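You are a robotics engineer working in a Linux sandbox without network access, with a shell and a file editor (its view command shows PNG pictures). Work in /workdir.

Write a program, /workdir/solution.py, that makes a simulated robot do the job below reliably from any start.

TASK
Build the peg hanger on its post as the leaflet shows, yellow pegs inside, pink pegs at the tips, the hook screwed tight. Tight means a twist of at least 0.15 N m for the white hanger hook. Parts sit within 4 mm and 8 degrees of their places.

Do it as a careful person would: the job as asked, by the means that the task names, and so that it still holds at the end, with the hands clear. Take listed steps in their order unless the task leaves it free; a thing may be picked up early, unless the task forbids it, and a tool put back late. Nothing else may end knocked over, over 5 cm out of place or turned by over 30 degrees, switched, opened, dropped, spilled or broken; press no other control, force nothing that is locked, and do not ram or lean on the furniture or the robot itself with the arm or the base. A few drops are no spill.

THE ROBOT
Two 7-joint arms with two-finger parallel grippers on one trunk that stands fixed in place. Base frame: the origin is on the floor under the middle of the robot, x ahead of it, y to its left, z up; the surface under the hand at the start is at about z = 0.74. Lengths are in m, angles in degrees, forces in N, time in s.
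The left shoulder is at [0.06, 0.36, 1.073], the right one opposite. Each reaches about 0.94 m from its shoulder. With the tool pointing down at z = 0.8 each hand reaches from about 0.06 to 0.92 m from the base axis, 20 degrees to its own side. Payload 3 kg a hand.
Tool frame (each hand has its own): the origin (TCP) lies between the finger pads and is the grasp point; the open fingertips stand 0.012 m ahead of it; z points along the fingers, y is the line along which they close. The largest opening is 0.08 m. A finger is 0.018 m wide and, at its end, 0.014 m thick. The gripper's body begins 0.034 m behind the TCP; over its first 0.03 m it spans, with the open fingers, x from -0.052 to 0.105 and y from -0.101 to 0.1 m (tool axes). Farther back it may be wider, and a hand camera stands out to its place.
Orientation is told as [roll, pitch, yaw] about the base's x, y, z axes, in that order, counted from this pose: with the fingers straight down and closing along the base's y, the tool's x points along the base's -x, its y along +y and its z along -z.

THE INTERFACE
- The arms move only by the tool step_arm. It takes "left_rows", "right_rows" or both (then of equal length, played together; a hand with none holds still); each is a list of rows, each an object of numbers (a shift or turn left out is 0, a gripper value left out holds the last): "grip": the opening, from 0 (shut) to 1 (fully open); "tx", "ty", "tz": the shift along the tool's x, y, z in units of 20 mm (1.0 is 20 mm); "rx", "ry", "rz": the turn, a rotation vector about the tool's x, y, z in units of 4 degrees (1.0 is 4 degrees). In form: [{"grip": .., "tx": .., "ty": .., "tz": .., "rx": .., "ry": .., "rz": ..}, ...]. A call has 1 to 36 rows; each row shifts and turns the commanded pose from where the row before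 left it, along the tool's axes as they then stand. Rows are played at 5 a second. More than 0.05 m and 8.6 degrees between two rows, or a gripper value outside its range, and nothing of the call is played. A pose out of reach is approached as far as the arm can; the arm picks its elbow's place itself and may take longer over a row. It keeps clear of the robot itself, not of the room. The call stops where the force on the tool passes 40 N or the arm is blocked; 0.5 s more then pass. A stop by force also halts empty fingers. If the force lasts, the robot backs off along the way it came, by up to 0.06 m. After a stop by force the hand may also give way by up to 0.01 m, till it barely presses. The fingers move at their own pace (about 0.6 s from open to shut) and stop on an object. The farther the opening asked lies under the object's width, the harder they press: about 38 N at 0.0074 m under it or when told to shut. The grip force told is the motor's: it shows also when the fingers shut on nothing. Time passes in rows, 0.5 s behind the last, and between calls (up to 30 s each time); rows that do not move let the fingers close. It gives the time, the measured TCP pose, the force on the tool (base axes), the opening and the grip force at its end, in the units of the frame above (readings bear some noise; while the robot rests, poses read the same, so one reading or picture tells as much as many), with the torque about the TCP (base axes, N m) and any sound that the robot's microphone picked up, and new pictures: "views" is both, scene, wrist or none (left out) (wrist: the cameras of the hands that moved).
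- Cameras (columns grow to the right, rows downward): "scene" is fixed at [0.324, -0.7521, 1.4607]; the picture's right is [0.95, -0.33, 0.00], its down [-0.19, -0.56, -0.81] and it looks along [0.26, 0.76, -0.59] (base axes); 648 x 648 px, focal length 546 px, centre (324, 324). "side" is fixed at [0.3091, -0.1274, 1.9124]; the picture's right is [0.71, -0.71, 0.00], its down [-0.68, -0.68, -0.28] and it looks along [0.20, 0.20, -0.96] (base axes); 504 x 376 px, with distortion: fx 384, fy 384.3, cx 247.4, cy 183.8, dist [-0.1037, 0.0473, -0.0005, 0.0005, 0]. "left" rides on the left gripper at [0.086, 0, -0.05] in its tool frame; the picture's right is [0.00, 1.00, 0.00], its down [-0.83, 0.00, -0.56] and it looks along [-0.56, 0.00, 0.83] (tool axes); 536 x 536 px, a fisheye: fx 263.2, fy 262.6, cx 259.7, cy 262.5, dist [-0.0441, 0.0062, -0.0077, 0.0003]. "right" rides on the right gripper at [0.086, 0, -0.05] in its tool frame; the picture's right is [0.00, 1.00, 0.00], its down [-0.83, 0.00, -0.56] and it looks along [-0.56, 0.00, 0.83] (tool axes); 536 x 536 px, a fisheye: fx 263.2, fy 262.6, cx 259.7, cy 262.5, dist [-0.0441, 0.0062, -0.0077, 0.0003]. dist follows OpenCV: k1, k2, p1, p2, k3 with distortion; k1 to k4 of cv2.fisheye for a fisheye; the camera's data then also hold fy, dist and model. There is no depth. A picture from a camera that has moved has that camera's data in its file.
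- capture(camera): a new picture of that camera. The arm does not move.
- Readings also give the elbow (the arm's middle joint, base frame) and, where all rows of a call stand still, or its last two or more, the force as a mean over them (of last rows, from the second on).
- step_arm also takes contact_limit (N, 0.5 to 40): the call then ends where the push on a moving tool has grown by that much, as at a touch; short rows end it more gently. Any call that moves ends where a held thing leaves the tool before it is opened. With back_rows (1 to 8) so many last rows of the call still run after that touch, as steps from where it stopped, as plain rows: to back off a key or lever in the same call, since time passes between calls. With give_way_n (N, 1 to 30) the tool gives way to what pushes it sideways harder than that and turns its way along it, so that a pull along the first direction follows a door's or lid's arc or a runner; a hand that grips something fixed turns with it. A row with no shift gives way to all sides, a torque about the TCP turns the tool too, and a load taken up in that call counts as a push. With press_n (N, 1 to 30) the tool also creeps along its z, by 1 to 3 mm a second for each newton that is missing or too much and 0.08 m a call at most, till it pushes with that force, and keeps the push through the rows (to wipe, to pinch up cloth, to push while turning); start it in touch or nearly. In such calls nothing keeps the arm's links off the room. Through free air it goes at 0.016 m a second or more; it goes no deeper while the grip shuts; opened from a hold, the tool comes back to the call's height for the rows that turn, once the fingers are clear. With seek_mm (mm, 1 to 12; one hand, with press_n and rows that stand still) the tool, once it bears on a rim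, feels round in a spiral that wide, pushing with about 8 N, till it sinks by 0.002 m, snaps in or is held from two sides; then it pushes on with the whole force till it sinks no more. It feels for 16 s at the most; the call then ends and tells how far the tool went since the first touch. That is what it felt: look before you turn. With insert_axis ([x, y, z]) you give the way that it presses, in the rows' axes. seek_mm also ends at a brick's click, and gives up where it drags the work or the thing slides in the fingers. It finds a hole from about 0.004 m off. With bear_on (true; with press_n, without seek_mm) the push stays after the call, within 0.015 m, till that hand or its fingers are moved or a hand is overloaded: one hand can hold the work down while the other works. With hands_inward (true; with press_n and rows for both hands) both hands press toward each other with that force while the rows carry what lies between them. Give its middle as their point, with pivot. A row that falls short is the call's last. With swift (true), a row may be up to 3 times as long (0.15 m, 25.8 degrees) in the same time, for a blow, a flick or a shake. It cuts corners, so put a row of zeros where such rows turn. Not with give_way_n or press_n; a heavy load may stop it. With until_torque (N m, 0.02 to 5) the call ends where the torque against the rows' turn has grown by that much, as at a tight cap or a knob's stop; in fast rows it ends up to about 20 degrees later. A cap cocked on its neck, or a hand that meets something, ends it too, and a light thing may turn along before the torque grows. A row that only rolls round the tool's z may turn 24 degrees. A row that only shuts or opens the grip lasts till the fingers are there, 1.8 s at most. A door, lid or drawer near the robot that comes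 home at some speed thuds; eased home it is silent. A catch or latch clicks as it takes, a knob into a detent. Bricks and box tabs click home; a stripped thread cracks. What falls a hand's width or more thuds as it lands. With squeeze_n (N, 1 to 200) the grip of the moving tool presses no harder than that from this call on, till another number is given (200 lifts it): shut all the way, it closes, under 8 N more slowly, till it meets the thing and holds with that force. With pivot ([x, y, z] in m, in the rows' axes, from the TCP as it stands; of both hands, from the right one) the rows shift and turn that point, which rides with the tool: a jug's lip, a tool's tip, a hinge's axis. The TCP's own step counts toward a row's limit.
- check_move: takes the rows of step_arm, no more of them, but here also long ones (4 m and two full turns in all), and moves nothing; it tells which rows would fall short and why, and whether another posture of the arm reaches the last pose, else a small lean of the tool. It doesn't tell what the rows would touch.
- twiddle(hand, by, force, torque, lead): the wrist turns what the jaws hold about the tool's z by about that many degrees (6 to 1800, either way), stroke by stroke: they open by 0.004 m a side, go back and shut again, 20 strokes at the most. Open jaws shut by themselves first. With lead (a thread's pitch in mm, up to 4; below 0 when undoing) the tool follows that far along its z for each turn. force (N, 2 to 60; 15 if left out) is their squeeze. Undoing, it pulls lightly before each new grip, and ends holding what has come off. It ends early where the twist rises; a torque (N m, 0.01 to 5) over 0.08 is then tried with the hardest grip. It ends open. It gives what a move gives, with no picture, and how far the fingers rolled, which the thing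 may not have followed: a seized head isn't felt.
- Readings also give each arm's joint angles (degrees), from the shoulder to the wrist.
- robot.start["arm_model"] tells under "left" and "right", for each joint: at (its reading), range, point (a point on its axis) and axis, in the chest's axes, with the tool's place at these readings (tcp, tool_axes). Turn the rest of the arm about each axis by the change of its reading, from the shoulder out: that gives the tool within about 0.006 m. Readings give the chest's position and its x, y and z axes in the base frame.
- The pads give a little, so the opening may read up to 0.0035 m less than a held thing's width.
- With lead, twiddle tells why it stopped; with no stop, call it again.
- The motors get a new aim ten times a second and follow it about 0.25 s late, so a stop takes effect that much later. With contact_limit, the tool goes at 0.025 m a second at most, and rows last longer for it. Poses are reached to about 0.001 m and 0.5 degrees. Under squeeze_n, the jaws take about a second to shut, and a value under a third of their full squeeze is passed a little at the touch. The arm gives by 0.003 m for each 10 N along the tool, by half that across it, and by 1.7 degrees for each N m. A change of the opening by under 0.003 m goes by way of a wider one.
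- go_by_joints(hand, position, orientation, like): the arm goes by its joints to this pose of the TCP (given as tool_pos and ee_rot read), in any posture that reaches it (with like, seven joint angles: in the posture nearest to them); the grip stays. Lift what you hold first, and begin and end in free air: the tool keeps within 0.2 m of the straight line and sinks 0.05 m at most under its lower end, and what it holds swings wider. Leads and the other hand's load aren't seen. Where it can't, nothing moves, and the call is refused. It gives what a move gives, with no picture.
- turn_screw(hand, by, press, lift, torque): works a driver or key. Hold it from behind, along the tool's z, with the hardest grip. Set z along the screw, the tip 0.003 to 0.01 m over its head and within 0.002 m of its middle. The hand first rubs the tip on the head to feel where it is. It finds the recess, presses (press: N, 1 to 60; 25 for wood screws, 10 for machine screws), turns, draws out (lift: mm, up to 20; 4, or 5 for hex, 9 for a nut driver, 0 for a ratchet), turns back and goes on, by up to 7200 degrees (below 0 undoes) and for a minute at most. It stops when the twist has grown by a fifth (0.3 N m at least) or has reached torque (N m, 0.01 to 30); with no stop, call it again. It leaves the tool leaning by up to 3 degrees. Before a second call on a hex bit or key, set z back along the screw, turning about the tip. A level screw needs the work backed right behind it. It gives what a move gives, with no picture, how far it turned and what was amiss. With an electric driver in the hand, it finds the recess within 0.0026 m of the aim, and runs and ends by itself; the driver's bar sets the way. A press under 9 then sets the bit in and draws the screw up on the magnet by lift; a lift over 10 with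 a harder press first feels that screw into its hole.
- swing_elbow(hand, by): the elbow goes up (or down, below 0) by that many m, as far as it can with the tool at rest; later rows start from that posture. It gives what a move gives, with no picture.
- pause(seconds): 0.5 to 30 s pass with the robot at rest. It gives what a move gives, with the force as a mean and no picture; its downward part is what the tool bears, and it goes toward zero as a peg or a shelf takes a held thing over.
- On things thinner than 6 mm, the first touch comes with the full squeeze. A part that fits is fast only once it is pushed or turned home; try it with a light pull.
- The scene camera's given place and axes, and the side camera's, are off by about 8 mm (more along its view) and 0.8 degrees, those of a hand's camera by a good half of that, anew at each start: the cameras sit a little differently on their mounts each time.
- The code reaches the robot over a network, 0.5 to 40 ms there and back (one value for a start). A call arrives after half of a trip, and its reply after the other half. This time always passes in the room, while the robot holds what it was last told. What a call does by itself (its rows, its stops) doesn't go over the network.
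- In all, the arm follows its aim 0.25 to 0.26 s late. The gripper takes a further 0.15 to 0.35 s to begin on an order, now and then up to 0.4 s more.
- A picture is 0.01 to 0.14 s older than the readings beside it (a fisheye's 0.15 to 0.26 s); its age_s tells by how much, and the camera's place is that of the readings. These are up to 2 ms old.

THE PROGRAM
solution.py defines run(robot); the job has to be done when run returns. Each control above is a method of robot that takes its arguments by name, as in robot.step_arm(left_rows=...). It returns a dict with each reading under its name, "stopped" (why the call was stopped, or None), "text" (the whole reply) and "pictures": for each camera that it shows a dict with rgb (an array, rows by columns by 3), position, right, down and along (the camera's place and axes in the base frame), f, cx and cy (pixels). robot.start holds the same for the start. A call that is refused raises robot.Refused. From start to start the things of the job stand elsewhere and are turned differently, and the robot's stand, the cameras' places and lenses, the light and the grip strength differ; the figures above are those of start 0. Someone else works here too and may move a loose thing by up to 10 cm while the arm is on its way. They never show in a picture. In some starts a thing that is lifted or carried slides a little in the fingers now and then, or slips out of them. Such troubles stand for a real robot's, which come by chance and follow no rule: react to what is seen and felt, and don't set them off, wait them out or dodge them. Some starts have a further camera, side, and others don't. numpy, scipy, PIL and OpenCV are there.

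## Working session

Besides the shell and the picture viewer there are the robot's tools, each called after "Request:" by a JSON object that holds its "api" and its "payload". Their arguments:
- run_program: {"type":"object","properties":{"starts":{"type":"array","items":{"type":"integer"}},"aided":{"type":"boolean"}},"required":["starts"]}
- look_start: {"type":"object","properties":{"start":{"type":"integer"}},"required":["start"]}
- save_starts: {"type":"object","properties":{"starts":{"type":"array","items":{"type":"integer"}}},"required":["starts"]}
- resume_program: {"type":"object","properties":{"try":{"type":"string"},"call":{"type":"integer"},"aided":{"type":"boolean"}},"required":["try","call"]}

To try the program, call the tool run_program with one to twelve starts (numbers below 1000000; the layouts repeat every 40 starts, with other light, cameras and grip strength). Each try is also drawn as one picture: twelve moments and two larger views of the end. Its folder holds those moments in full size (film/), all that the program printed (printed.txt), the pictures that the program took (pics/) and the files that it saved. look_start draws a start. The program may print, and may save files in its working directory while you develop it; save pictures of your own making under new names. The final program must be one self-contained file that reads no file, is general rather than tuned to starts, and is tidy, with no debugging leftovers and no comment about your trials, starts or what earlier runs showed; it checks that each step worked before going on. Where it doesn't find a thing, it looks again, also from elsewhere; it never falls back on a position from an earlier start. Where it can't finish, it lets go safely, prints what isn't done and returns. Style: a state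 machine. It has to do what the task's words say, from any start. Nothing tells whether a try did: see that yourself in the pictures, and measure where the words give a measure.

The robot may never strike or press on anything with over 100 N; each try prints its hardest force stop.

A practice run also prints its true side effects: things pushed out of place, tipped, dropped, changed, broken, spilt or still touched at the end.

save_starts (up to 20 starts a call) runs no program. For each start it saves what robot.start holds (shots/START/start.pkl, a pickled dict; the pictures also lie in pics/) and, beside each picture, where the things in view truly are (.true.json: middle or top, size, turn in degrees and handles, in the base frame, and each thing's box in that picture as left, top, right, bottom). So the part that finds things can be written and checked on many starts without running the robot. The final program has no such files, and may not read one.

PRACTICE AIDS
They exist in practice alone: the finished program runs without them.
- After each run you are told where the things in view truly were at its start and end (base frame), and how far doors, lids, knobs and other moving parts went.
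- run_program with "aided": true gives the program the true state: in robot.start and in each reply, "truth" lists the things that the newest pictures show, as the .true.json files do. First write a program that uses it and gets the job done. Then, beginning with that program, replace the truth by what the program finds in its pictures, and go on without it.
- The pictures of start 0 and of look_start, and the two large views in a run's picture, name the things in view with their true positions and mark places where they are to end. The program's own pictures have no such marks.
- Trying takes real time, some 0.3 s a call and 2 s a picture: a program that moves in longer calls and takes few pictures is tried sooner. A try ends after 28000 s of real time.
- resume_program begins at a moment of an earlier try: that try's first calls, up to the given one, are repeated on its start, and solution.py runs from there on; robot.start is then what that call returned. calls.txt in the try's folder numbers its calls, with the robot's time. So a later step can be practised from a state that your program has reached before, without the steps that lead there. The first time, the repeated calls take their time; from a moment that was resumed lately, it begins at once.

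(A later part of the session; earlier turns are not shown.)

Request:
{"api": "run_program", "payload": {"starts": [0], "aided": true}}

```text
start 0: the program ran to its end; ended at 34 s after 35 calls; force stops 0; side effects: none; picture: runs/003_start0/film.png
truly, at the start (base frame, m): white hanger hub middle [0.777, -0.142, 0.765], turned 111.0 degrees; blue hanger arm middle [0.546, 0.272, 0.75], turned -157.0 degrees; yellow hanger peg middle [0.513, -0.053, 0.778], turned -86.0 degrees; pink hanger peg middle [0.516, -0.103, 0.778], turned -86.0 degrees; blue hanger arm middle [0.422, 0.221, 0.75], turned 61.0 degrees; yellow hanger peg middle [0.565, -0.149, 0.778], turned -86.0 degrees; pink hanger peg middle [0.559, -0.05, 0.778], turned -86.0 degrees; blue hanger arm middle [0.488, 0.482, 0.75], turned -90.0 degrees; yellow hanger peg middle [0.519, -0.152, 0.778], turned -86.0 degrees; pink hanger peg middle [0.562, -0.1, 0.778], turned -86.0 degrees; blue hanger arm middle [0.694, 0.275, 0.75], turned 154.0 degrees; yellow hanger peg middle [0.608, -0.097, 0.778], turned -86.0 degrees; pink hanger peg middle [0.605, -0.047, 0.778], turned -86.0 degrees; blue hanger arm middle [0.602, 0.428, 0.75], turned -107.0 degrees; yellow hanger peg middle [0.611, -0.147, 0.778], turned -86.0 degrees; pink hanger peg middle [0.657, -0.144, 0.778], turned -86.0 degrees
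truly, at the end (base frame, m): white hanger hub middle [0.777, -0.142, 0.765], turned 111.0 degrees; blue hanger arm middle [0.546, 0.272, 0.75], turned -157.0 degrees; yellow hanger peg middle [0.513, -0.053, 0.778], turned -86.0 degrees; pink hanger peg middle [0.516, -0.103, 0.778], turned -86.0 degrees; blue hanger arm middle [0.422, 0.221, 0.75], turned 61.0 degrees; yellow hanger peg middle [0.565, -0.149, 0.778], turned -86.0 degrees; pink hanger peg middle [0.559, -0.05, 0.778], turned -86.0 degrees; blue hanger arm middle [0.488, 0.482, 0.75], turned -90.0 degrees; yellow hanger peg middle [0.519, -0.152, 0.778], turned -86.0 degrees; pink hanger peg middle [0.562, -0.1, 0.778], turned -86.0 degrees; blue hanger arm middle [0.694, 0.275, 0.75], turned 154.0 degrees; yellow hanger peg middle [0.608, -0.097, 0.778], turned -86.0 degrees; pink hanger peg middle [0.605, -0.047, 0.778], turned -86.0 degrees; blue hanger arm middle [0.602, 0.428, 0.75], turned -107.0 degrees; yellow hanger peg middle [0.611, -0.147, 0.778], turned -86.0 degrees; pink hanger peg middle [0.657, -0.144, 0.778], turned -86.0 degrees
ken', 'truth', 'pictures']) taken
 t 5.1 left [0.8508, 0.2494, 0.9992] [-0.4, -35.0, 0.0] F [-0.4, -0.7, 0.3] T [0.02, 0.02, 0.04] w 0.0799 0.0 q [6.2, 35.6, 1.8, 90.7, -14.4, 19.5, 19.3]
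 t 6.5 left [0.8497, 0.1204, 1.0] [0.3, -35.1, 0.0] F [0.1, 0.1, 0.4] T [-0.01, -0.02, -0.07] w 0.0799 0.1 q [20.3, 41.0, -3.8, 80.6, -18.5, 26.1, 32.6]
 t 7.7 left [0.8406, 0.12, 0.9193] [-0.4, -35.0, 0.4] F [0.0, 0.9, -0.8] T [-0.03, 0.0, -0.01] w 0.0799 0.0 q [21.7, 46.4, -6.2, 83.9, -20.0, 17.5, 36.4]
 t 9.8 left [0.8406, 0.2488, 0.9211] [0.2, -35.0, -0.2] F [0.2, -0.2, -0.1] T [0.01, 0.0, -0.02] w 0.0799 0.1 q [8.3, 41.2, -1.5, 93.5, -18.5, 11.0, 24.5]
 t 12.4 left [0.7008, 0.252, 0.9806] [-0.1, 0.2, -0.2] F [-0.2, 0.3, 0.7] T [0.01, -0.05, -0.02] w 0.0799 0.0 q [0.3, 22.9, 10.4, 101.2, -4.6, 56.5, 12.2]
 t 13.9 left [0.6583, 0.1295, 0.8994] [0.3, 0.0, -0.1] F [-0.2, 0.4, 0.3] T [-0.01, -0.02, 0.0] w 0.0799 0.1 q [10.1, 28.3, 11.9, 106.1, -8.1, 46.4, 26.2]
 t 16.2 left [0.5513, 0.2701, 0.8992] [0.0, -0.1, 0.3] F [0.8, -0.5, -0.5] T [0.04, 0.04, -0.03] w 0.0799 0.1 q [-0.1, 8.0, 10.3, 137.5, -2.6, 34.6, 12.5]
 t 18.2 left [0.5488, 0.272, 0.799] [-0.1, -0.3, -0.2] F [0.5, -0.2, 0.0] T [-0.03, 0.01, 0.0] w 0.0799 0.0 q [1.6, 22.1, 7.4, 137.2, -7.8, 20.7, 15.6]
 t 20.2 left [0.501, 0.4008, 1.0012] [-0.3, 0.3, 0.0] F [0.2, -0.7, 0.1] T [0.0, 0.02, 0.01] w 0.0799 0.0 q [-9.4, -12.5, 4.0, 143.6, 1.5, 49.2, -6.5]
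 t 23.7 right [0.775, -0.1428, 0.9013] [0.0, 0.0, 0.0] F [-0.5, 0.2, -0.8] T [0.02, -0.01, 0.02] w 0.0799 0.1 q [13.4, 46.6, 5.0, 73.8, -4.2, 59.8, 18.9]
 t 24.8 right [0.7766, -0.1426, 0.8298] [0.0, 0.0, 0.0] F [0.5, 0.2, 0.3] T [-0.01, 0.0, 0.01] w 0.0799 0.1 q [13.6, 53.2, 4.6, 73.1, -4.5, 53.9, 19.1]
 t 27.9 right [0.7811, -0.2791, 0.9005] [0.2, 0.0, 0.1] F [0.2, -0.8, 0.5] T [-0.03, -0.03, -0.05] w 0.0799 0.1 q [3.7, 42.1, 3.5, 81.8, -2.7, 56.2, 7.7]
 t 29.9 right [0.5799, -0.1004, 0.8984] [-0.1, -0.2, -0.1] F [0.5, -1.0, 0.5] T [0.03, 0.01, -0.02] w 0.0799 0.1 q [18.6, 19.3, 8.1, 120.5, -4.4, 40.3, 29.7]
 t 30.9 right [0.58, -0.1002, 0.8489] [-0.1, 0.2, 0.0] F [0.5, 0.7, 0.2] T [-0.02, 0.0, 0.05] w 0.0799 0.0 q [19.0, 25.1, 7.5, 120.4, -5.5, 35.1, 30.3]
 t 32.5 right [0.4202, -0.1004, 0.8603] [0.0, 0.0, -0.1] F [-0.5, -0.3, -0.2] T [-0.03, -0.01, 0.0] w 0.0799 0.1 q [23.6, 6.3, 11.7, 148.3, -3.0, 25.6, 38.0]
 t 33.5 right [0.4199, -0.0995, 0.802] [-0.1, 0.2, 0.0] F [-0.8, 0.5, 0.9] T [0.0, -0.02, 0.04] w 0.0799 0.1 q [25.3, 16.5, 9.0, 146.9, -8.5, 17.2, 42.0]
```

```bash
cd /workdir; ls runs/003_start0 runs/003_start0/*/ | head -100; head -c 3000 runs/003_start0/printed.txt; cat runs/003_start0/calls.txt | head -20
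```

```text
runs/003_start0:
calls.txt
film
film.png
pics
printed.txt
shot_001_leaf.pkl
shot_002_leaf.pkl
shot_003_leaf.pkl
shot_004_leaf.pkl
shot_005_leaf.pkl
shot_006_post.pkl
shot_007_arm.pkl
shot_008_arm.pkl
shot_009_hub.pkl
shot_010_hub.pkl
shot_011_hook.pkl
shot_012_pegs.pkl
shot_013_pegs.pkl
shot_014_pegs.pkl
shot_015_pegs.pkl
solution.py

runs/003_start0/film/:
00_0s.png
01_4s.png
02_4s.png
03_10s.png
04_10s.png
05_16s.png
06_16s.png
07_24s.png
08_24s.png
09_30s.png
10_30s.png
11_34s.png

runs/003_start0/pics/:
000_left.json
000_left.png
000_right.json
000_right.png
000_scene.json
000_scene.png
000_side.json
000_side.png
003_left.json
003_left.png
004_scene.json
004_scene.png
006_left.json
006_left.png
008_left.json
008_left.png
010_left.json
010_left.png
013_left.json
013_left.png
016_left.json
016_left.png
019_left.json
019_left.png
021_left.json
021_left.png
025_right.json
025_right.png
027_right.json
027_right.png
030_right.json
030_right.png
033_right.json
033_right.png
035_right.json
035_right.png
037_right.json
037_right.png
039_right.json
039_right.png
 t 2.3 right [0.5012, -0.3987, 1.0499] [0.0, 0.0, 0.0] F [0.3, -1.0, -0.5] T [-0.01, -0.05, -0.02] w 0.0799 0.0 q [-1.9, -16.6, -3.0, 139.9, -1.0, 56.7, -4.2]
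time_s: 2.3
left_tool_pos: [0.6345, 0.293, 1.0989]
left_ee_rot: [0.0, 0.0, 0.0]
left_wrist_force: [-0.6, -0.1, 0.3]
left_ft_torque: [0.01, -0.04, -0.01]
left_gripper_width: 0.0799
left_finger_force: 0.0
left_joint angles: [3.6, 4.1, 3.2, 109.2, -0.2, 66.7, 6.8]
left_elbow: [0.1638, 0.3478, 1.3803]
right_tool_pos: [0.5012, -0.3987, 1.0499]
right_ee_rot: [0.0, 0.0, 0.0]
right_wrist_force: [0.3, -1.0, -0.5]
right_ft_torque: [-0.01, -0.05, -0.02]
right_gripper_width: 0.0799
right_finger_force: 0.0
right_joint angles: [-1.9, -16.6, -3.0, 139.9, -1.0, 56.7, -4.2]
right_elbow: [0.0479, -0.364, 1.3964]
right joints allow a turn about the tool's z of: [130.0, -250.0]
chest position: [-0.0001, 0.0001, 1.0731]
chest axes: [[1.0, 0.0, 0.0001], [0.0, 1.0, 0.0], [-0.0001, 0.0, 1.0]]
 t 4.1 left [0.7993, 0.2003, 1.0206] [0.3, -35.0, -0.1] F [-1.0, 0.2, -0.7] T [-0.02, 0.0, -0.02] w 0.0799 0.0 q [13.9, 26.9, -2.3, 101.1, -19.3, 18.7, 28.6]
dict_keys(['stopped', 'text', 'taken', 'truth', 'pictures']) taken
 t 5.1 left [0.8508, 0.2494, 0.9992] [-0.4, -35.0, 0.0] F [-0.4, -0.7, 0.3] T [0.02, 0.02, 0.04] w 0.0799 0.0 q [6.2, 35.6, 1.8, 90.7, -14.4, 19.5, 19.3]
 t 6.5 left [0.8497, 0.1204, 1.0] [0.3, -35.1, 0.0] F [0.1, 0.1, 0.4] T [-0.01, -0.02, -0.07] w 0.0799 0.1 q [20.3, 41.0, -3.8, 80.6, -18.5, 26.1, 32.6]
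 t 7.7 left [0.8406, 0.12, 0.9193] [-0.4, -35.0, 0.4] F [0.0, 0.9, -0.8] T [-0.03, 0.0, -0.01] w 0.0799 0.0 q [21.7, 46.4, -6.2, 83.9, -20.0, 17.5, 36.4]
 t 9.8 left [0.8406, 0.2488, 0.9211] [0.2, -35.0, -0.2] F [0.2, -0.2, -0.1] T [0.01, 0.0, -0.02] w 0.0799 0.1 q [8.3, 41.2, -1.5, 93.5, -18.5, 11.0, 24.5]
 t 12.4 left [0.7008, 0.252, 0.9806] [-0.1, 0.2, -0.2] F [-0.2, 0.3, 0.7] T [0.01, -0.05, -0.02] w 0.0799 0.0 q [0.3, 22.9, 10.4, 101.2, -4.6, 56.5, 12.2]
 t 13.9 left [0.6583, 0.1295, 0.8994] [0.3, 0.0, -0.1] F [-0.2, 0.4, 0.3] T [-0.01, -0.02, 0.0] w 0.0799 0.1 q [10.1, 28.3, 11.9, 106.1, -8.1, 46.4, 26.2]
 t 16.2 left [0.5513, 0.2701, 0.8992] [0.0, -0.1, 0.3] F [0.8, -0.5, -0.5] T [0.04, 0.04, -0.03] w 0.0799 0.1 q [-0.1, 8.0, 10.3, 137.5, -2.6, 34.6, 12.5]
 t 18.2 left [0.5488, 0.272, 0.799] [-0.1, -0.3, -0.2] F [0.5, -0.2, 0.0] T [-0.03, 0.01, 0.0] w 0.0799 0.0 q [1.6, 22.1, 7.4, 137.2, -7.8, 20.7, 15.6]
 t 20.2 left [0.501, 0.4008, 1.0012] [-0.3, 0.3, 0.0] F [0.2, -0.7, 0.1] T [0.0, 0.02, 0.01] w 0.0799 0.0 q [-9.4, -12.5, 4.0, 143.6, 1.5, 49.2, -6.5]
 t 23.7 right [0.775, -0.1428, 0.9013] [0.0, 0.0, 0.0] F [-0.5, 0.2, -0.8] T [0.02, -0.01, 0.02] w 0.0799 0.1 q [13.4, 46.6, 5.0, 73.8, -4.2, 59.8, 18.9]
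 t 24.8 right [0.7766, -0.1426, 0.8298] [0.0, 0.0, 0.0] F [0.5, 0.2, 0.3] T [-0.01, 0.0, 0.01] w 0.0799 0.1 q [13.6, 53.2, 4.6, 73.1, -4.5, 53.9, 19.1]
 t 27.9 right [0.7811, -0.2791, 0.9005] [0.2, 0.0, 0.1] F [0.2, -0.8, 0.5] T [-0.03, -0.03, -0.05] w 0.0799 0.1 q [3.7, 42.1, 3.5, 81.8, -2.7, 56.1 2.3 s step_arm
2 4.1 s step_arm
3 4.1 s capture
4 4.2 s capture
5 5.1 s step_arm
6 5.2 s capture
7 6.5 s step_arm
8 6.5 s capture
9 7.7 s step_arm
10 7.7 s capture
11 9.8 s step_arm
12 9.9 s capture
13 12.4 s step_arm
14 13.9 s step_arm
15 13.9 s capture
16 16.2 s step_arm
17 16.3 s capture
18 18.2 s step_arm
19 18.2 s capture
20 20.2 s step_arm
```

```bash
cd /workdir; cat > dev/view.py <<'EOF'
import pickle, numpy as np, cv2, glob, sys
def load(run): return [pickle.load(open(f,'rb')) for f in sorted(glob.glob(run+'/shot_*.pkl'))]
def undist(d,f=500,size=1000,flip=True,center=None):
    K=np.array([[d['f'],0,d['cx']],[0,d['fy'],d['cy']],[0,0,1]])
    Kn=np.array([[f,0,size/2],[0,f,size/2],[0,0,1.]])
    R=np.eye(3)
    if center is not None:
        v=cv2.fisheye.undistortPoints(np.array([[center]],float),K,np.array(d['dist']))[0,0]
        z=np.array([v[0],v[1],1]);z/=np.linalg.norm(z);x=np.cross([0,1,0],z);x/=np.linalg.norm(x);y=np.cross(z,x);R=np.array([x,y,z])
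    m1,m2=cv2.fisheye.initUndistortRectifyMap(K,np.array(d['dist']),R,Kn,(size,size),cv2.CV_32FC1)
    im=cv2.remap(d['rgb'],m1,m2,cv2.INTER_CUBIC)[:,:,::-1]
    return np.ascontiguousarray(im[::-1,::-1] if flip else im)
EOF
python3 -c "
import sys; sys.path.insert(0,'dev')
from view import *
S=load('runs/003_start0')
cv2.imwrite('dev/a.png',np.vstack([np.hstack([cv2.resize(S[i]['rgb'][::-1,::-1,::-1],None,fx=1.7,fy=1.7,interpolation=cv2.INTER_CUBIC) for i in r]) for r in ((1,2),(4,3))]))
"
```

```text
(no output)
```

View /workdir/dev/a.png

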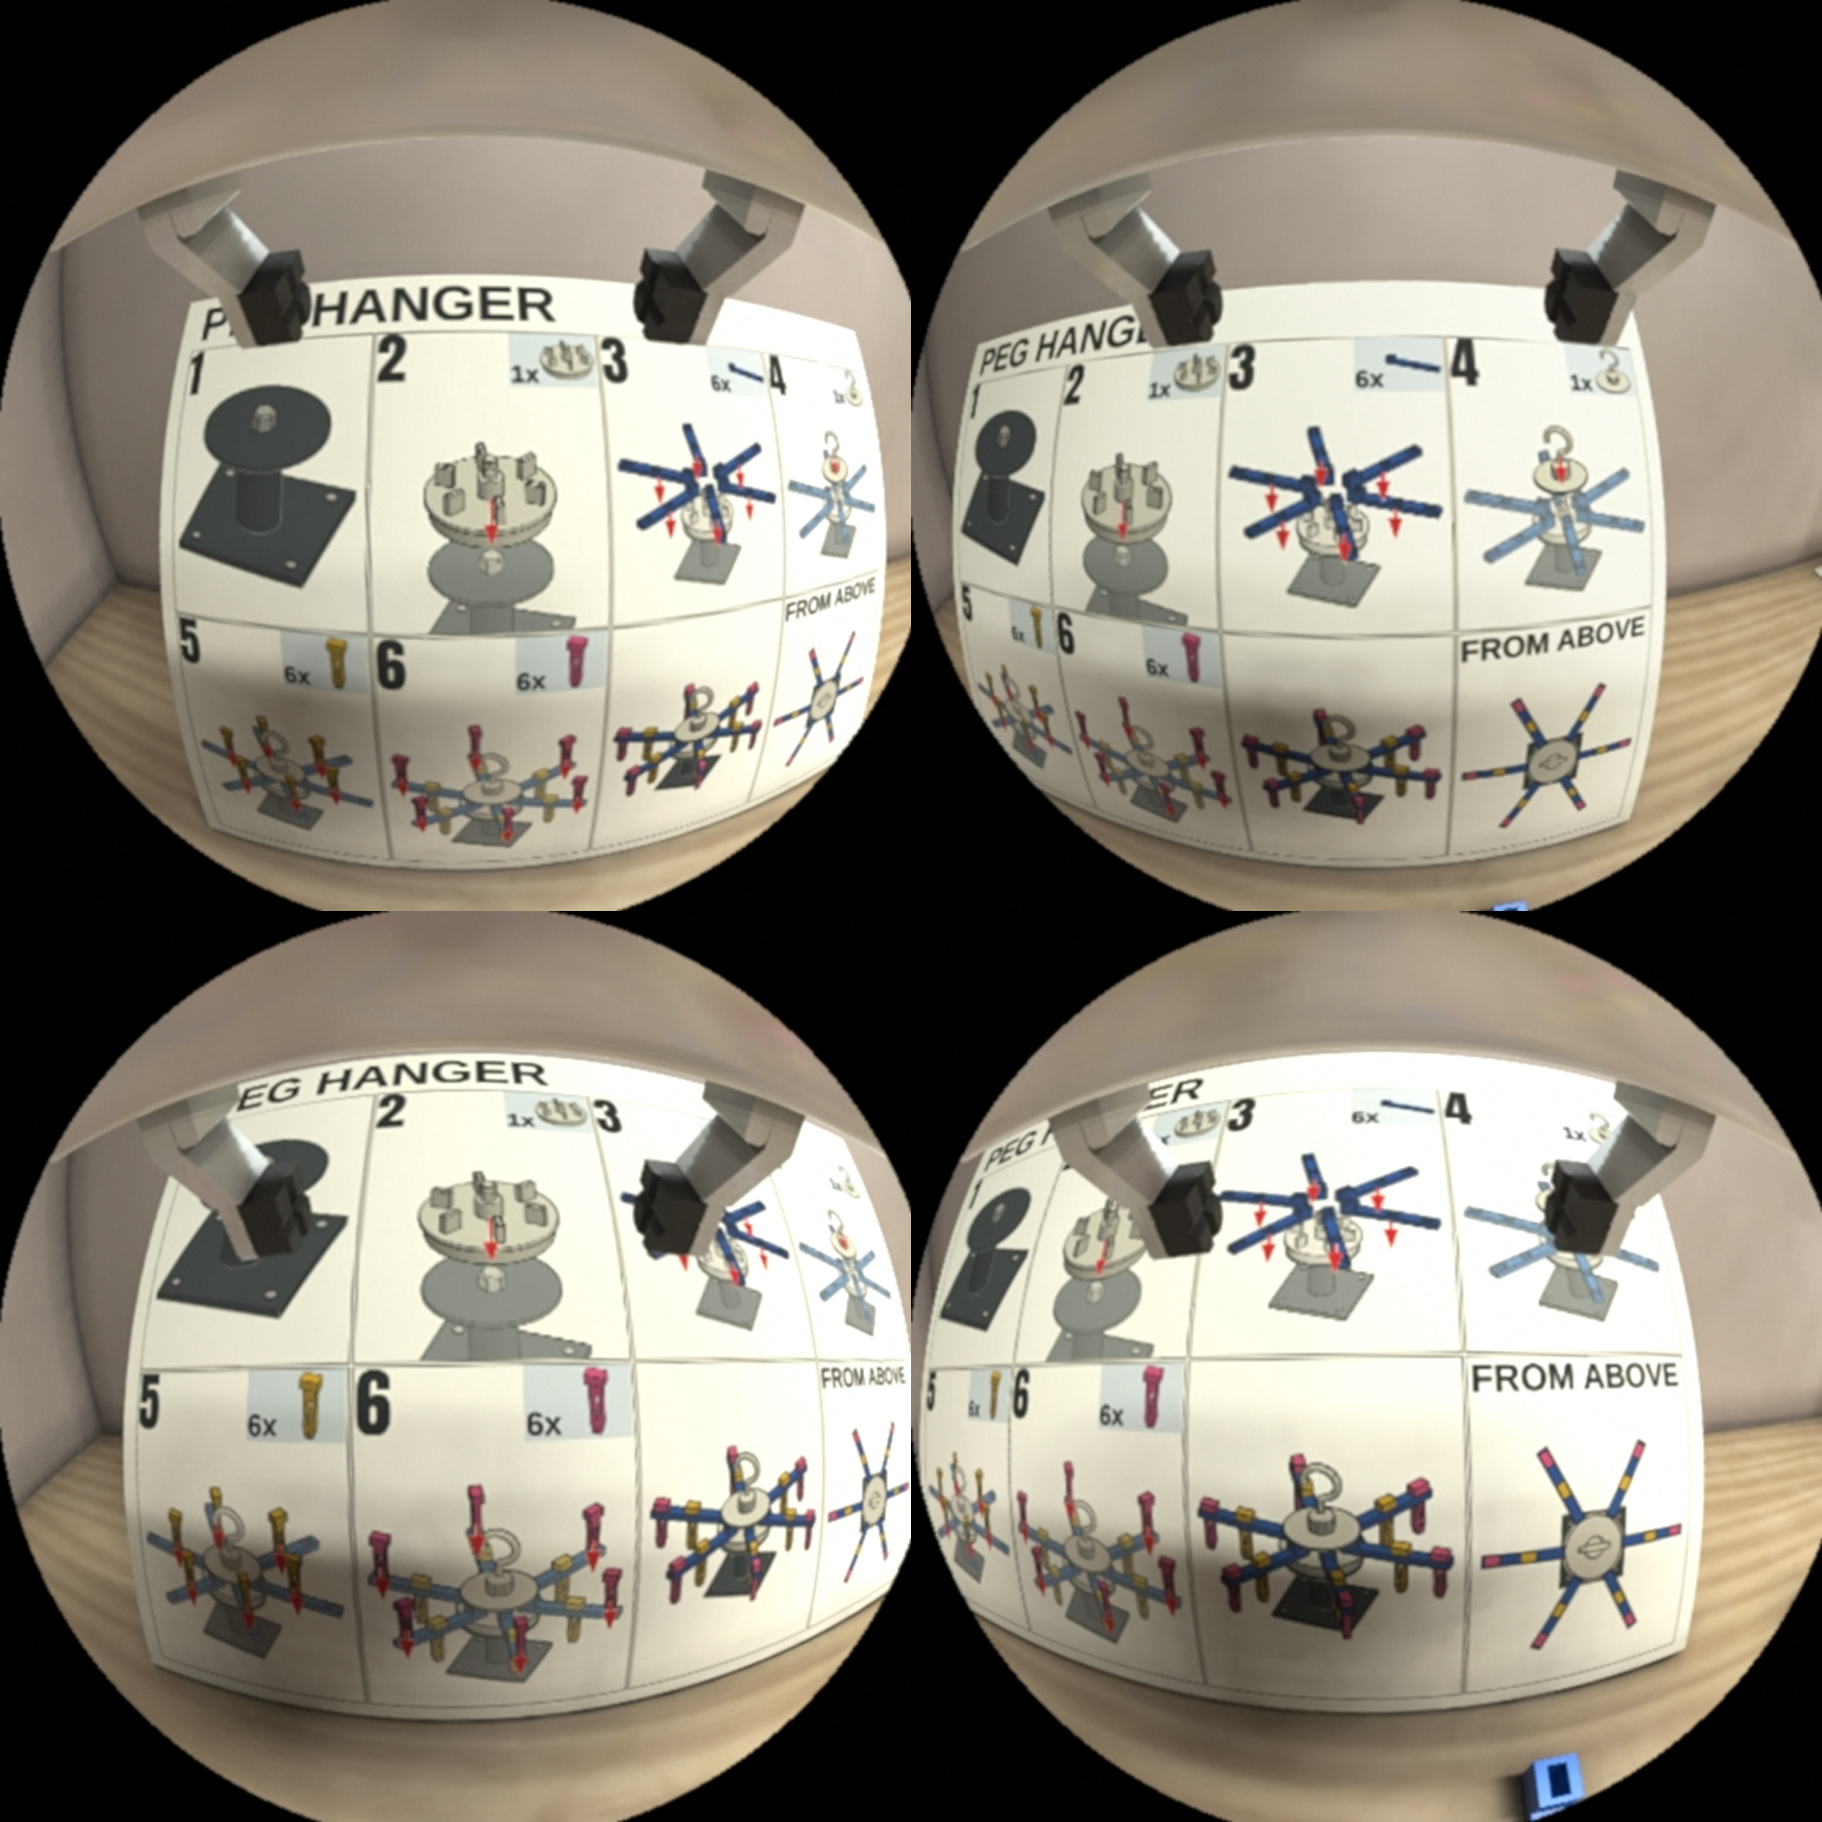

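```bash
cd /workdir; python3 -c "
import sys; sys.path.insert(0,'dev')
from view import *
S=load('runs/003_start0')
cv2.imwrite('dev/a.png',np.vstack([np.hstack([cv2.resize(S[i]['rgb'][::-1,::-1,::-1],None,fx=1.2,fy=1.2,interpolation=cv2.INTER_CUBIC) for i in r]) for r in ((5,6,7),(8,9,10),(12,13,14))]))
"
```

```text
(no output)
```

View /workdir/dev/a.png

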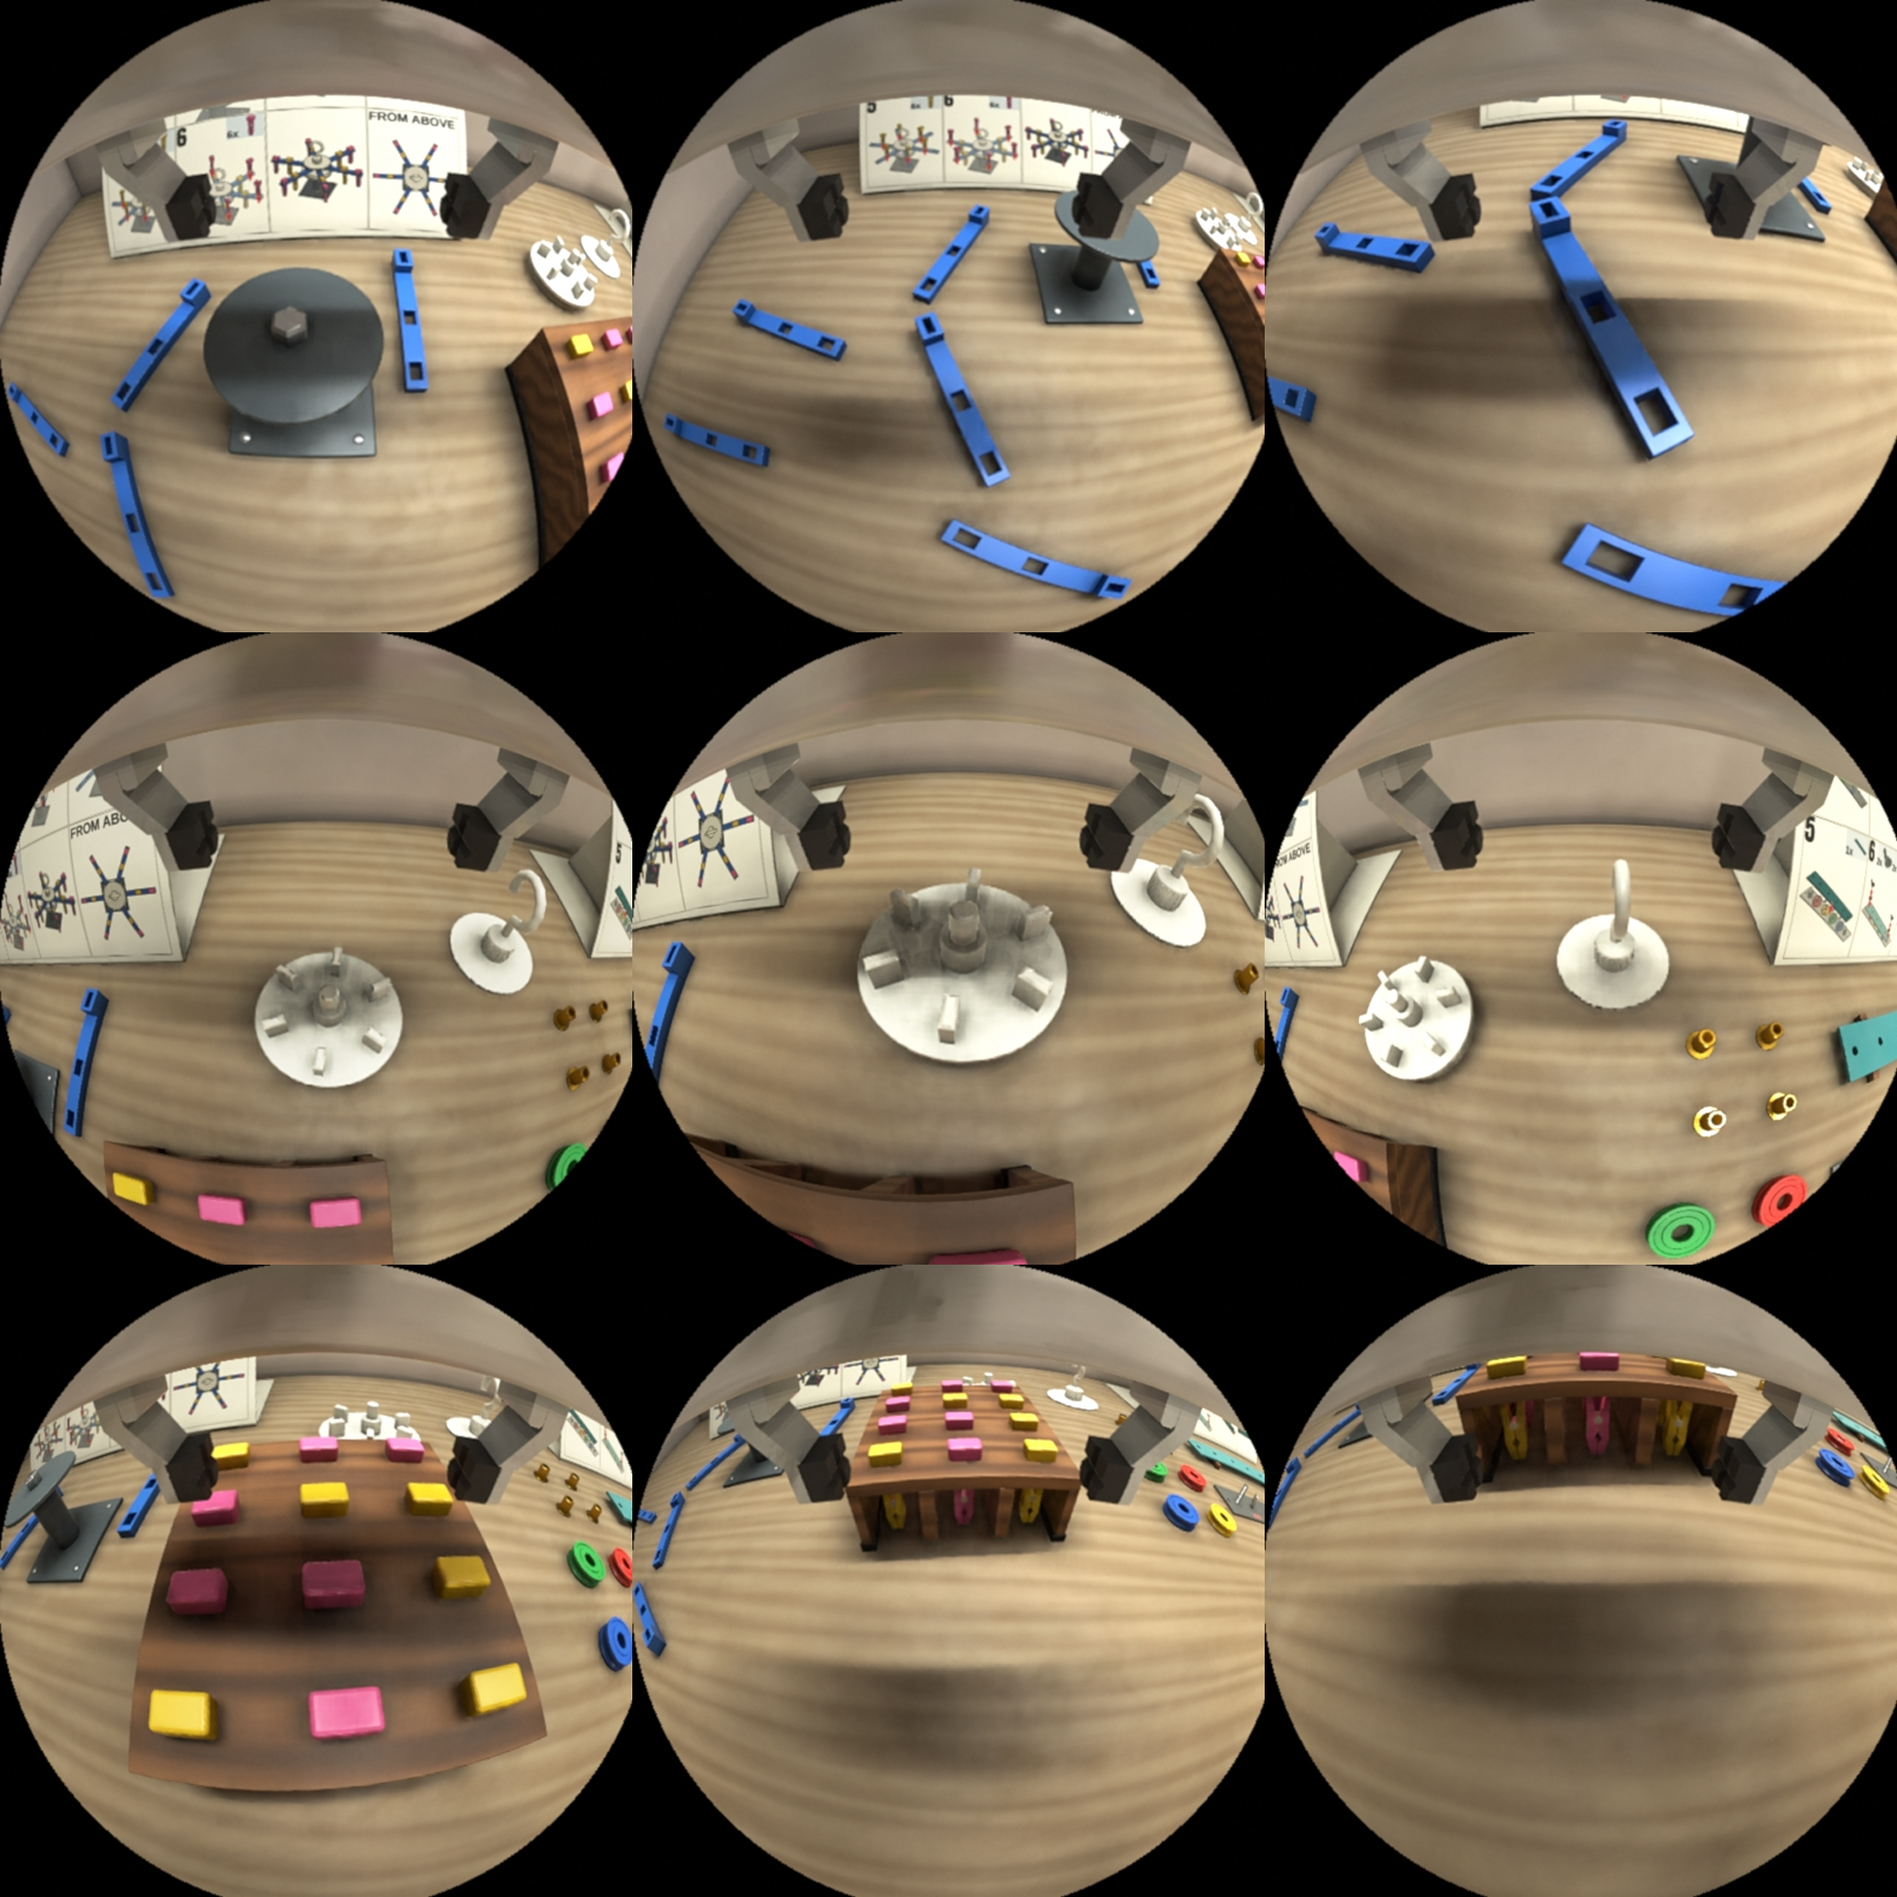

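```bash
cd /workdir; cat >> dev/view.py <<'EOF'
def axes(d): return np.array([d['right'],d['down'],d['along']]).T
def project(d,P):
    q=(np.asarray(P,float)-d['position'])@axes(d)
    if d.get('model')=='fisheye':
        r=np.hypot(q[...,0],q[...,1])+1e-12; th=np.arctan2(r,q[...,2]); k=d['dist']; t2=th*th
        s=th*(1+t2*(k[0]+t2*(k[1]+t2*(k[2]+t2*k[3]))))/r
        return np.stack([d['cx']+d['f']*s*q[...,0],d['cy']+d['fy']*s*q[...,1]],-1)
    x=q[...,0]/q[...,2];y=q[...,1]/q[...,2]
    if 'dist' in d:
        k=d['dist'];r2=x*x+y*y;s=1+r2*(k[0]+r2*(k[1]+r2*k[4]))
        x,y=x*s+2*k[2]*x*y+k[3]*(r2+2*x*x),y*s+k[2]*(r2+2*y*y)+2*k[3]*x*y
    return np.stack([d['cx']+d['f']*x,d['cy']+d.get('fy',d['f'])*y],-1)
def ortho(d,c,z,half,res):
    n=int(2*half/res); u=(np.arange(n)-(n-1)/2)*res
    X=c[0]-u[:,None]+0*u[None]; Y=c[1]-u[None]+0*u[:,None]
    uv=project(d,np.stack([X,Y,0*X+z],-1)).astype(np.float32)
    return cv2.remap(d['rgb'],uv[...,0],uv[...,1],cv2.INTER_CUBIC)[:,:,::-1].copy()
EOF
python3 -c "
import sys; sys.path.insert(0,'dev')
from view import *
ims=[]
for s in range(20):
    d=pickle.load(open(f'shots/{s}/start.pkl','rb'))
    im=ortho(d['pictures']['left'],(0.65,0.25),0.745,0.36,0.002)
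    for x in np.arange(0.3,1.01,0.1):
        for y in np.arange(-0.1,0.61,0.1):
            cv2.circle(im,(int(179.5-(y-.25)/.002),int(179.5-(x-.65)/.002)),1,(0,0,255),-1)
    cv2.circle(im,(int(179.5-(0-.25)/.002),int(179.5-(0.7-.65)/.002)),4,(0,255,0),1)
    cv2.putText(im,str(s),(5,25),0,1,(0,255,0),2); ims.append(im)
cv2.imwrite('dev/a.png',np.vstack([np.hstack(ims[i*5:i*5+5]) for i in range(4)]))
import json
for s in range(20):
    T=json.load(open(f'shots/{s}/pics/000_scene.true.json'))['things']
    print(s,[ (t['name'][:1],t['centre'][:2],t['yaw']) for t in T if 'peg' not in t['name']],[ (t['centre'],t['yaw'],t['size']) for t in T if 'peg' in t['name']][0], {tuple(t['size']) for t in T if 'peg' not in t['name']})
"
```

```text
0 [('w', [0.777, -0.142], 111.0), ('b', [0.546, 0.272], -157.0), ('b', [0.422, 0.221], 61.0), ('b', [0.488, 0.482], -90.0), ('b', [0.694, 0.275], 154.0), ('b', [0.602, 0.428], -107.0)] ([0.513, -0.053, 0.778], -86.0, [0.021, 0.014, 0.069]) {(0.1, 0.1, 0.05), (0.132, 0.016, 0.02)}
1 [('w', [0.573, 0.123], -154.0), ('b', [0.851, 0.208], -88.0), ('b', [0.558, 0.412], 42.0), ('b', [0.69, 0.237], 3.0), ('b', [0.479, 0.277], 118.0), ('b', [0.754, 0.405], -64.0)] ([0.505, -0.023, 0.778], -104.0, [0.021, 0.014, 0.069]) {(0.1, 0.1, 0.05), (0.132, 0.016, 0.02)}
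2 [('w', [0.685, -0.089], -7.0), ('b', [0.732, 0.286], 30.0), ('b', [0.596, 0.399], 10.0), ('b', [0.857, 0.409], 9.0), ('b', [0.562, -0.062], 106.0), ('b', [0.498, 0.081], 170.0)] ([0.557, -0.236, 0.778], -90.0, [0.021, 0.014, 0.069]) {(0.1, 0.1, 0.05), (0.132, 0.016, 0.02)}
3 [('w', [0.783, -0.204], 67.0), ('b', [0.721, 0.317], 88.0), ('b', [0.595, 0.317], -111.0), ('b', [0.517, 0.03], 167.0), ('b', [0.49, 0.256], -39.0), ('b', [0.67, 0.453], 84.0)] ([0.403, -0.132, 0.778], -57.0, [0.021, 0.014, 0.069]) {(0.1, 0.1, 0.05), (0.132, 0.016, 0.02)}
4 [('w', [0.633, -0.021], 49.0), ('b', [0.546, 0.494], 127.0), ('b', [0.835, 0.222], 90.0), ('b', [0.513, 0.102], 176.0), ('b', [0.499, 0.276], 160.0), ('b', [0.683, 0.321], -41.0)] ([0.59, -0.155, 0.778], -107.0, [0.021, 0.014, 0.069]) {(0.1, 0.1, 0.05), (0.132, 0.016, 0.02)}
5 [('w', [0.943, -0.271], 91.0), ('b', [0.625, 0.216], 85.0), ('b', [0.53, 0.375], 75.0), ('b', [0.66, 0.408], -107.0), ('b', [0.89, 0.368], 67.0), ('b', [0.362, 0.153], 105.0)] ([0.506, -0.1, 0.778], -89.0, [0.021, 0.014, 0.069]) {(0.1, 0.1, 0.05), (0.132, 0.016, 0.02)}
6 [('w', [0.756, 0.066], 112.0), ('b', [0.564, 0.305], -169.0), ('b', [0.726, 0.47], 37.0), ('b', [0.442, 0.072], -104.0), ('b', [0.633, -0.052], 178.0), ('b', [0.49, 0.412], 146.0)] ([0.412, -0.152, 0.778], -75.0, [0.021, 0.014, 0.069]) {(0.1, 0.1, 0.05), (0.132, 0.016, 0.02)}
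7 [('w', [0.758, -0.111], -122.0), ('b', [0.732, 0.158], -49.0), ('b', [0.65, 0.362], -26.0), ('b', [0.473, 0.279], 136.0), ('b', [0.596, -0.035], -130.0), ('b', [0.837, 0.385], -122.0)] ([0.465, -0.193, 0.778], -76.0, [0.021, 0.014, 0.069]) {(0.1, 0.1, 0.05), (0.132, 0.016, 0.02)}
8 [('w', [0.732, -0.198], -7.0), ('b', [0.512, 0.269], 122.0), ('b', [0.73, 0.364], 98.0), ('b', [0.684, 0.232], 167.0), ('b', [0.524, 0.02], 133.0), ('b', [0.756, 0.141], -33.0)] ([0.495, -0.117, 0.778], -122.0, [0.021, 0.014, 0.069]) {(0.1, 0.1, 0.05), (0.132, 0.016, 0.02)}
9 [('w', [0.686, -0.011], -152.0), ('b', [0.415, 0.408], 168.0), ('b', [0.631, 0.482], -153.0), ('b', [0.68, 0.261], 24.0), ('b', [0.614, 0.369], -54.0), ('b', [0.483, 0.288], 152.0)] ([0.513, -0.135, 0.778], -87.0, [0.021, 0.014, 0.069]) {(0.1, 0.1, 0.05), (0.132, 0.016, 0.02)}
10 [('w', [0.56, -0.076], 44.0), ('b', [0.503, 0.34], 35.0), ('b', [0.642, 0.436], 110.0), ('b', [0.416, 0.178], 103.0), ('b', [0.719, 0.192], 34.0), ('b', [0.565, 0.189], 63.0)] ([0.518, -0.221, 0.778], -86.0, [0.021, 0.014, 0.069]) {(0.1, 0.1, 0.05), (0.132, 0.016, 0.02)}
11 [('w', [0.791, -0.011], -17.0), ('b', [0.783, 0.376], 93.0), ('b', [0.534, 0.344], 168.0), ('b', [0.547, 0.265], 13.0), ('b', [0.76, 0.231], -167.0), ('b', [0.596, 0.122], 65.0)] ([0.492, -0.129, 0.778], -71.0, [0.021, 0.014, 0.069]) {(0.1, 0.1, 0.05), (0.132, 0.016, 0.02)}
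12 [('w', [0.896, -0.086], 172.0), ('b', [0.647, 0.511], 13.0), ('b', [0.441, 0.104], -12.0), ('b', [0.536, 0.494], -72.0), ('b', [0.717, 0.293], 94.0), ('b', [0.561, 0.326], -17.0)] ([0.468, -0.044, 0.778], -121.0, [0.021, 0.014, 0.069]) {(0.1, 0.1, 0.05), (0.132, 0.016, 0.02)}
13 [('w', [0.495, 0.016], 23.0), ('b', [0.5, 0.182], -96.0), ('b', [0.673, 0.287], -127.0), ('b', [0.711, 0.198], 7.0), ('b', [0.803, 0.088], -105.0), ('b', [0.741, 0.487], 73.0)] ([0.622, -0.155, 0.778], -100.0, [0.021, 0.014, 0.069]) {(0.1, 0.1, 0.05), (0.132, 0.016, 0.02)}
14 [('w', [0.747, -0.189], -178.0), ('b', [0.478, 0.171], -98.0), ('b', [0.657, -0.111], -84.0), ('b', [0.546, 0.109], 94.0), ('b', [0.731, 0.309], 60.0), ('b', [0.717, 0.179], -147.0)] ([0.414, -0.135, 0.778], -58.0, [0.021, 0.014, 0.069]) {(0.1, 0.1, 0.05), (0.132, 0.016, 0.02)}
15 [('w', [0.845, -0.202], -102.0), ('b', [0.492, 0.303], 146.0), ('b', [0.543, 0.141], 101.0), ('b', [0.642, -0.038], -59.0), ('b', [0.811, 0.116], -80.0), ('b', [0.641, 0.359], 8.0)] ([0.548, -0.189, 0.778], -93.0, [0.021, 0.014, 0.069]) {(0.1, 0.1, 0.05), (0.132, 0.016, 0.02)}
16 [('w', [0.813, -0.068], -86.0), ('b', [0.388, 0.453], 36.0), ('b', [0.758, 0.156], -102.0), ('b', [0.638, 0.3], -20.0), ('b', [0.639, 0.516], 136.0), ('b', [0.576, 0.021], -56.0)] ([0.548, -0.114, 0.778], -106.0, [0.021, 0.014, 0.069]) {(0.1, 0.1, 0.05), (0.132, 0.016, 0.02)}
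17 [('w', [0.569, 0.037], -164.0), ('b', [0.484, 0.508], 132.0), ('b', [0.613, 0.294], 162.0), ('b', [0.654, 0.53], -75.0), ('b', [0.451, 0.164], -42.0), ('b', [0.777, 0.445], -93.0)] ([0.508, -0.101, 0.778], -83.0, [0.021, 0.014, 0.069]) {(0.1, 0.1, 0.05), (0.132, 0.016, 0.02)}
18 [('w', [0.798, -0.198], -94.0), ('b', [0.631, 0.188], -150.0), ('b', [0.72, 0.312], -155.0), ('b', [0.685, -0.116], -97.0), ('b', [0.443, 0.167], -11.0), ('b', [0.773, -0.01], 115.0)] ([0.435, -0.221, 0.778], -76.0, [0.021, 0.014, 0.069]) {(0.1, 0.1, 0.05), (0.132, 0.016, 0.02)}
19 [('w', [0.605, -0.04], 57.0), ('b', [0.562, 0.201], -12.0), ('b', [0.573, 0.402], -83.0), ('b', [0.49, 0.322], -83.0), ('b', [0.739, 0.461], -24.0), ('b', [0.794, 0.014], -99.0)] ([0.6, -0.181, 0.778], -81.0, [0.021, 0.014, 0.069]) {(0.1, 0.1, 0.05), (0.132, 0.016, 0.02)}
```

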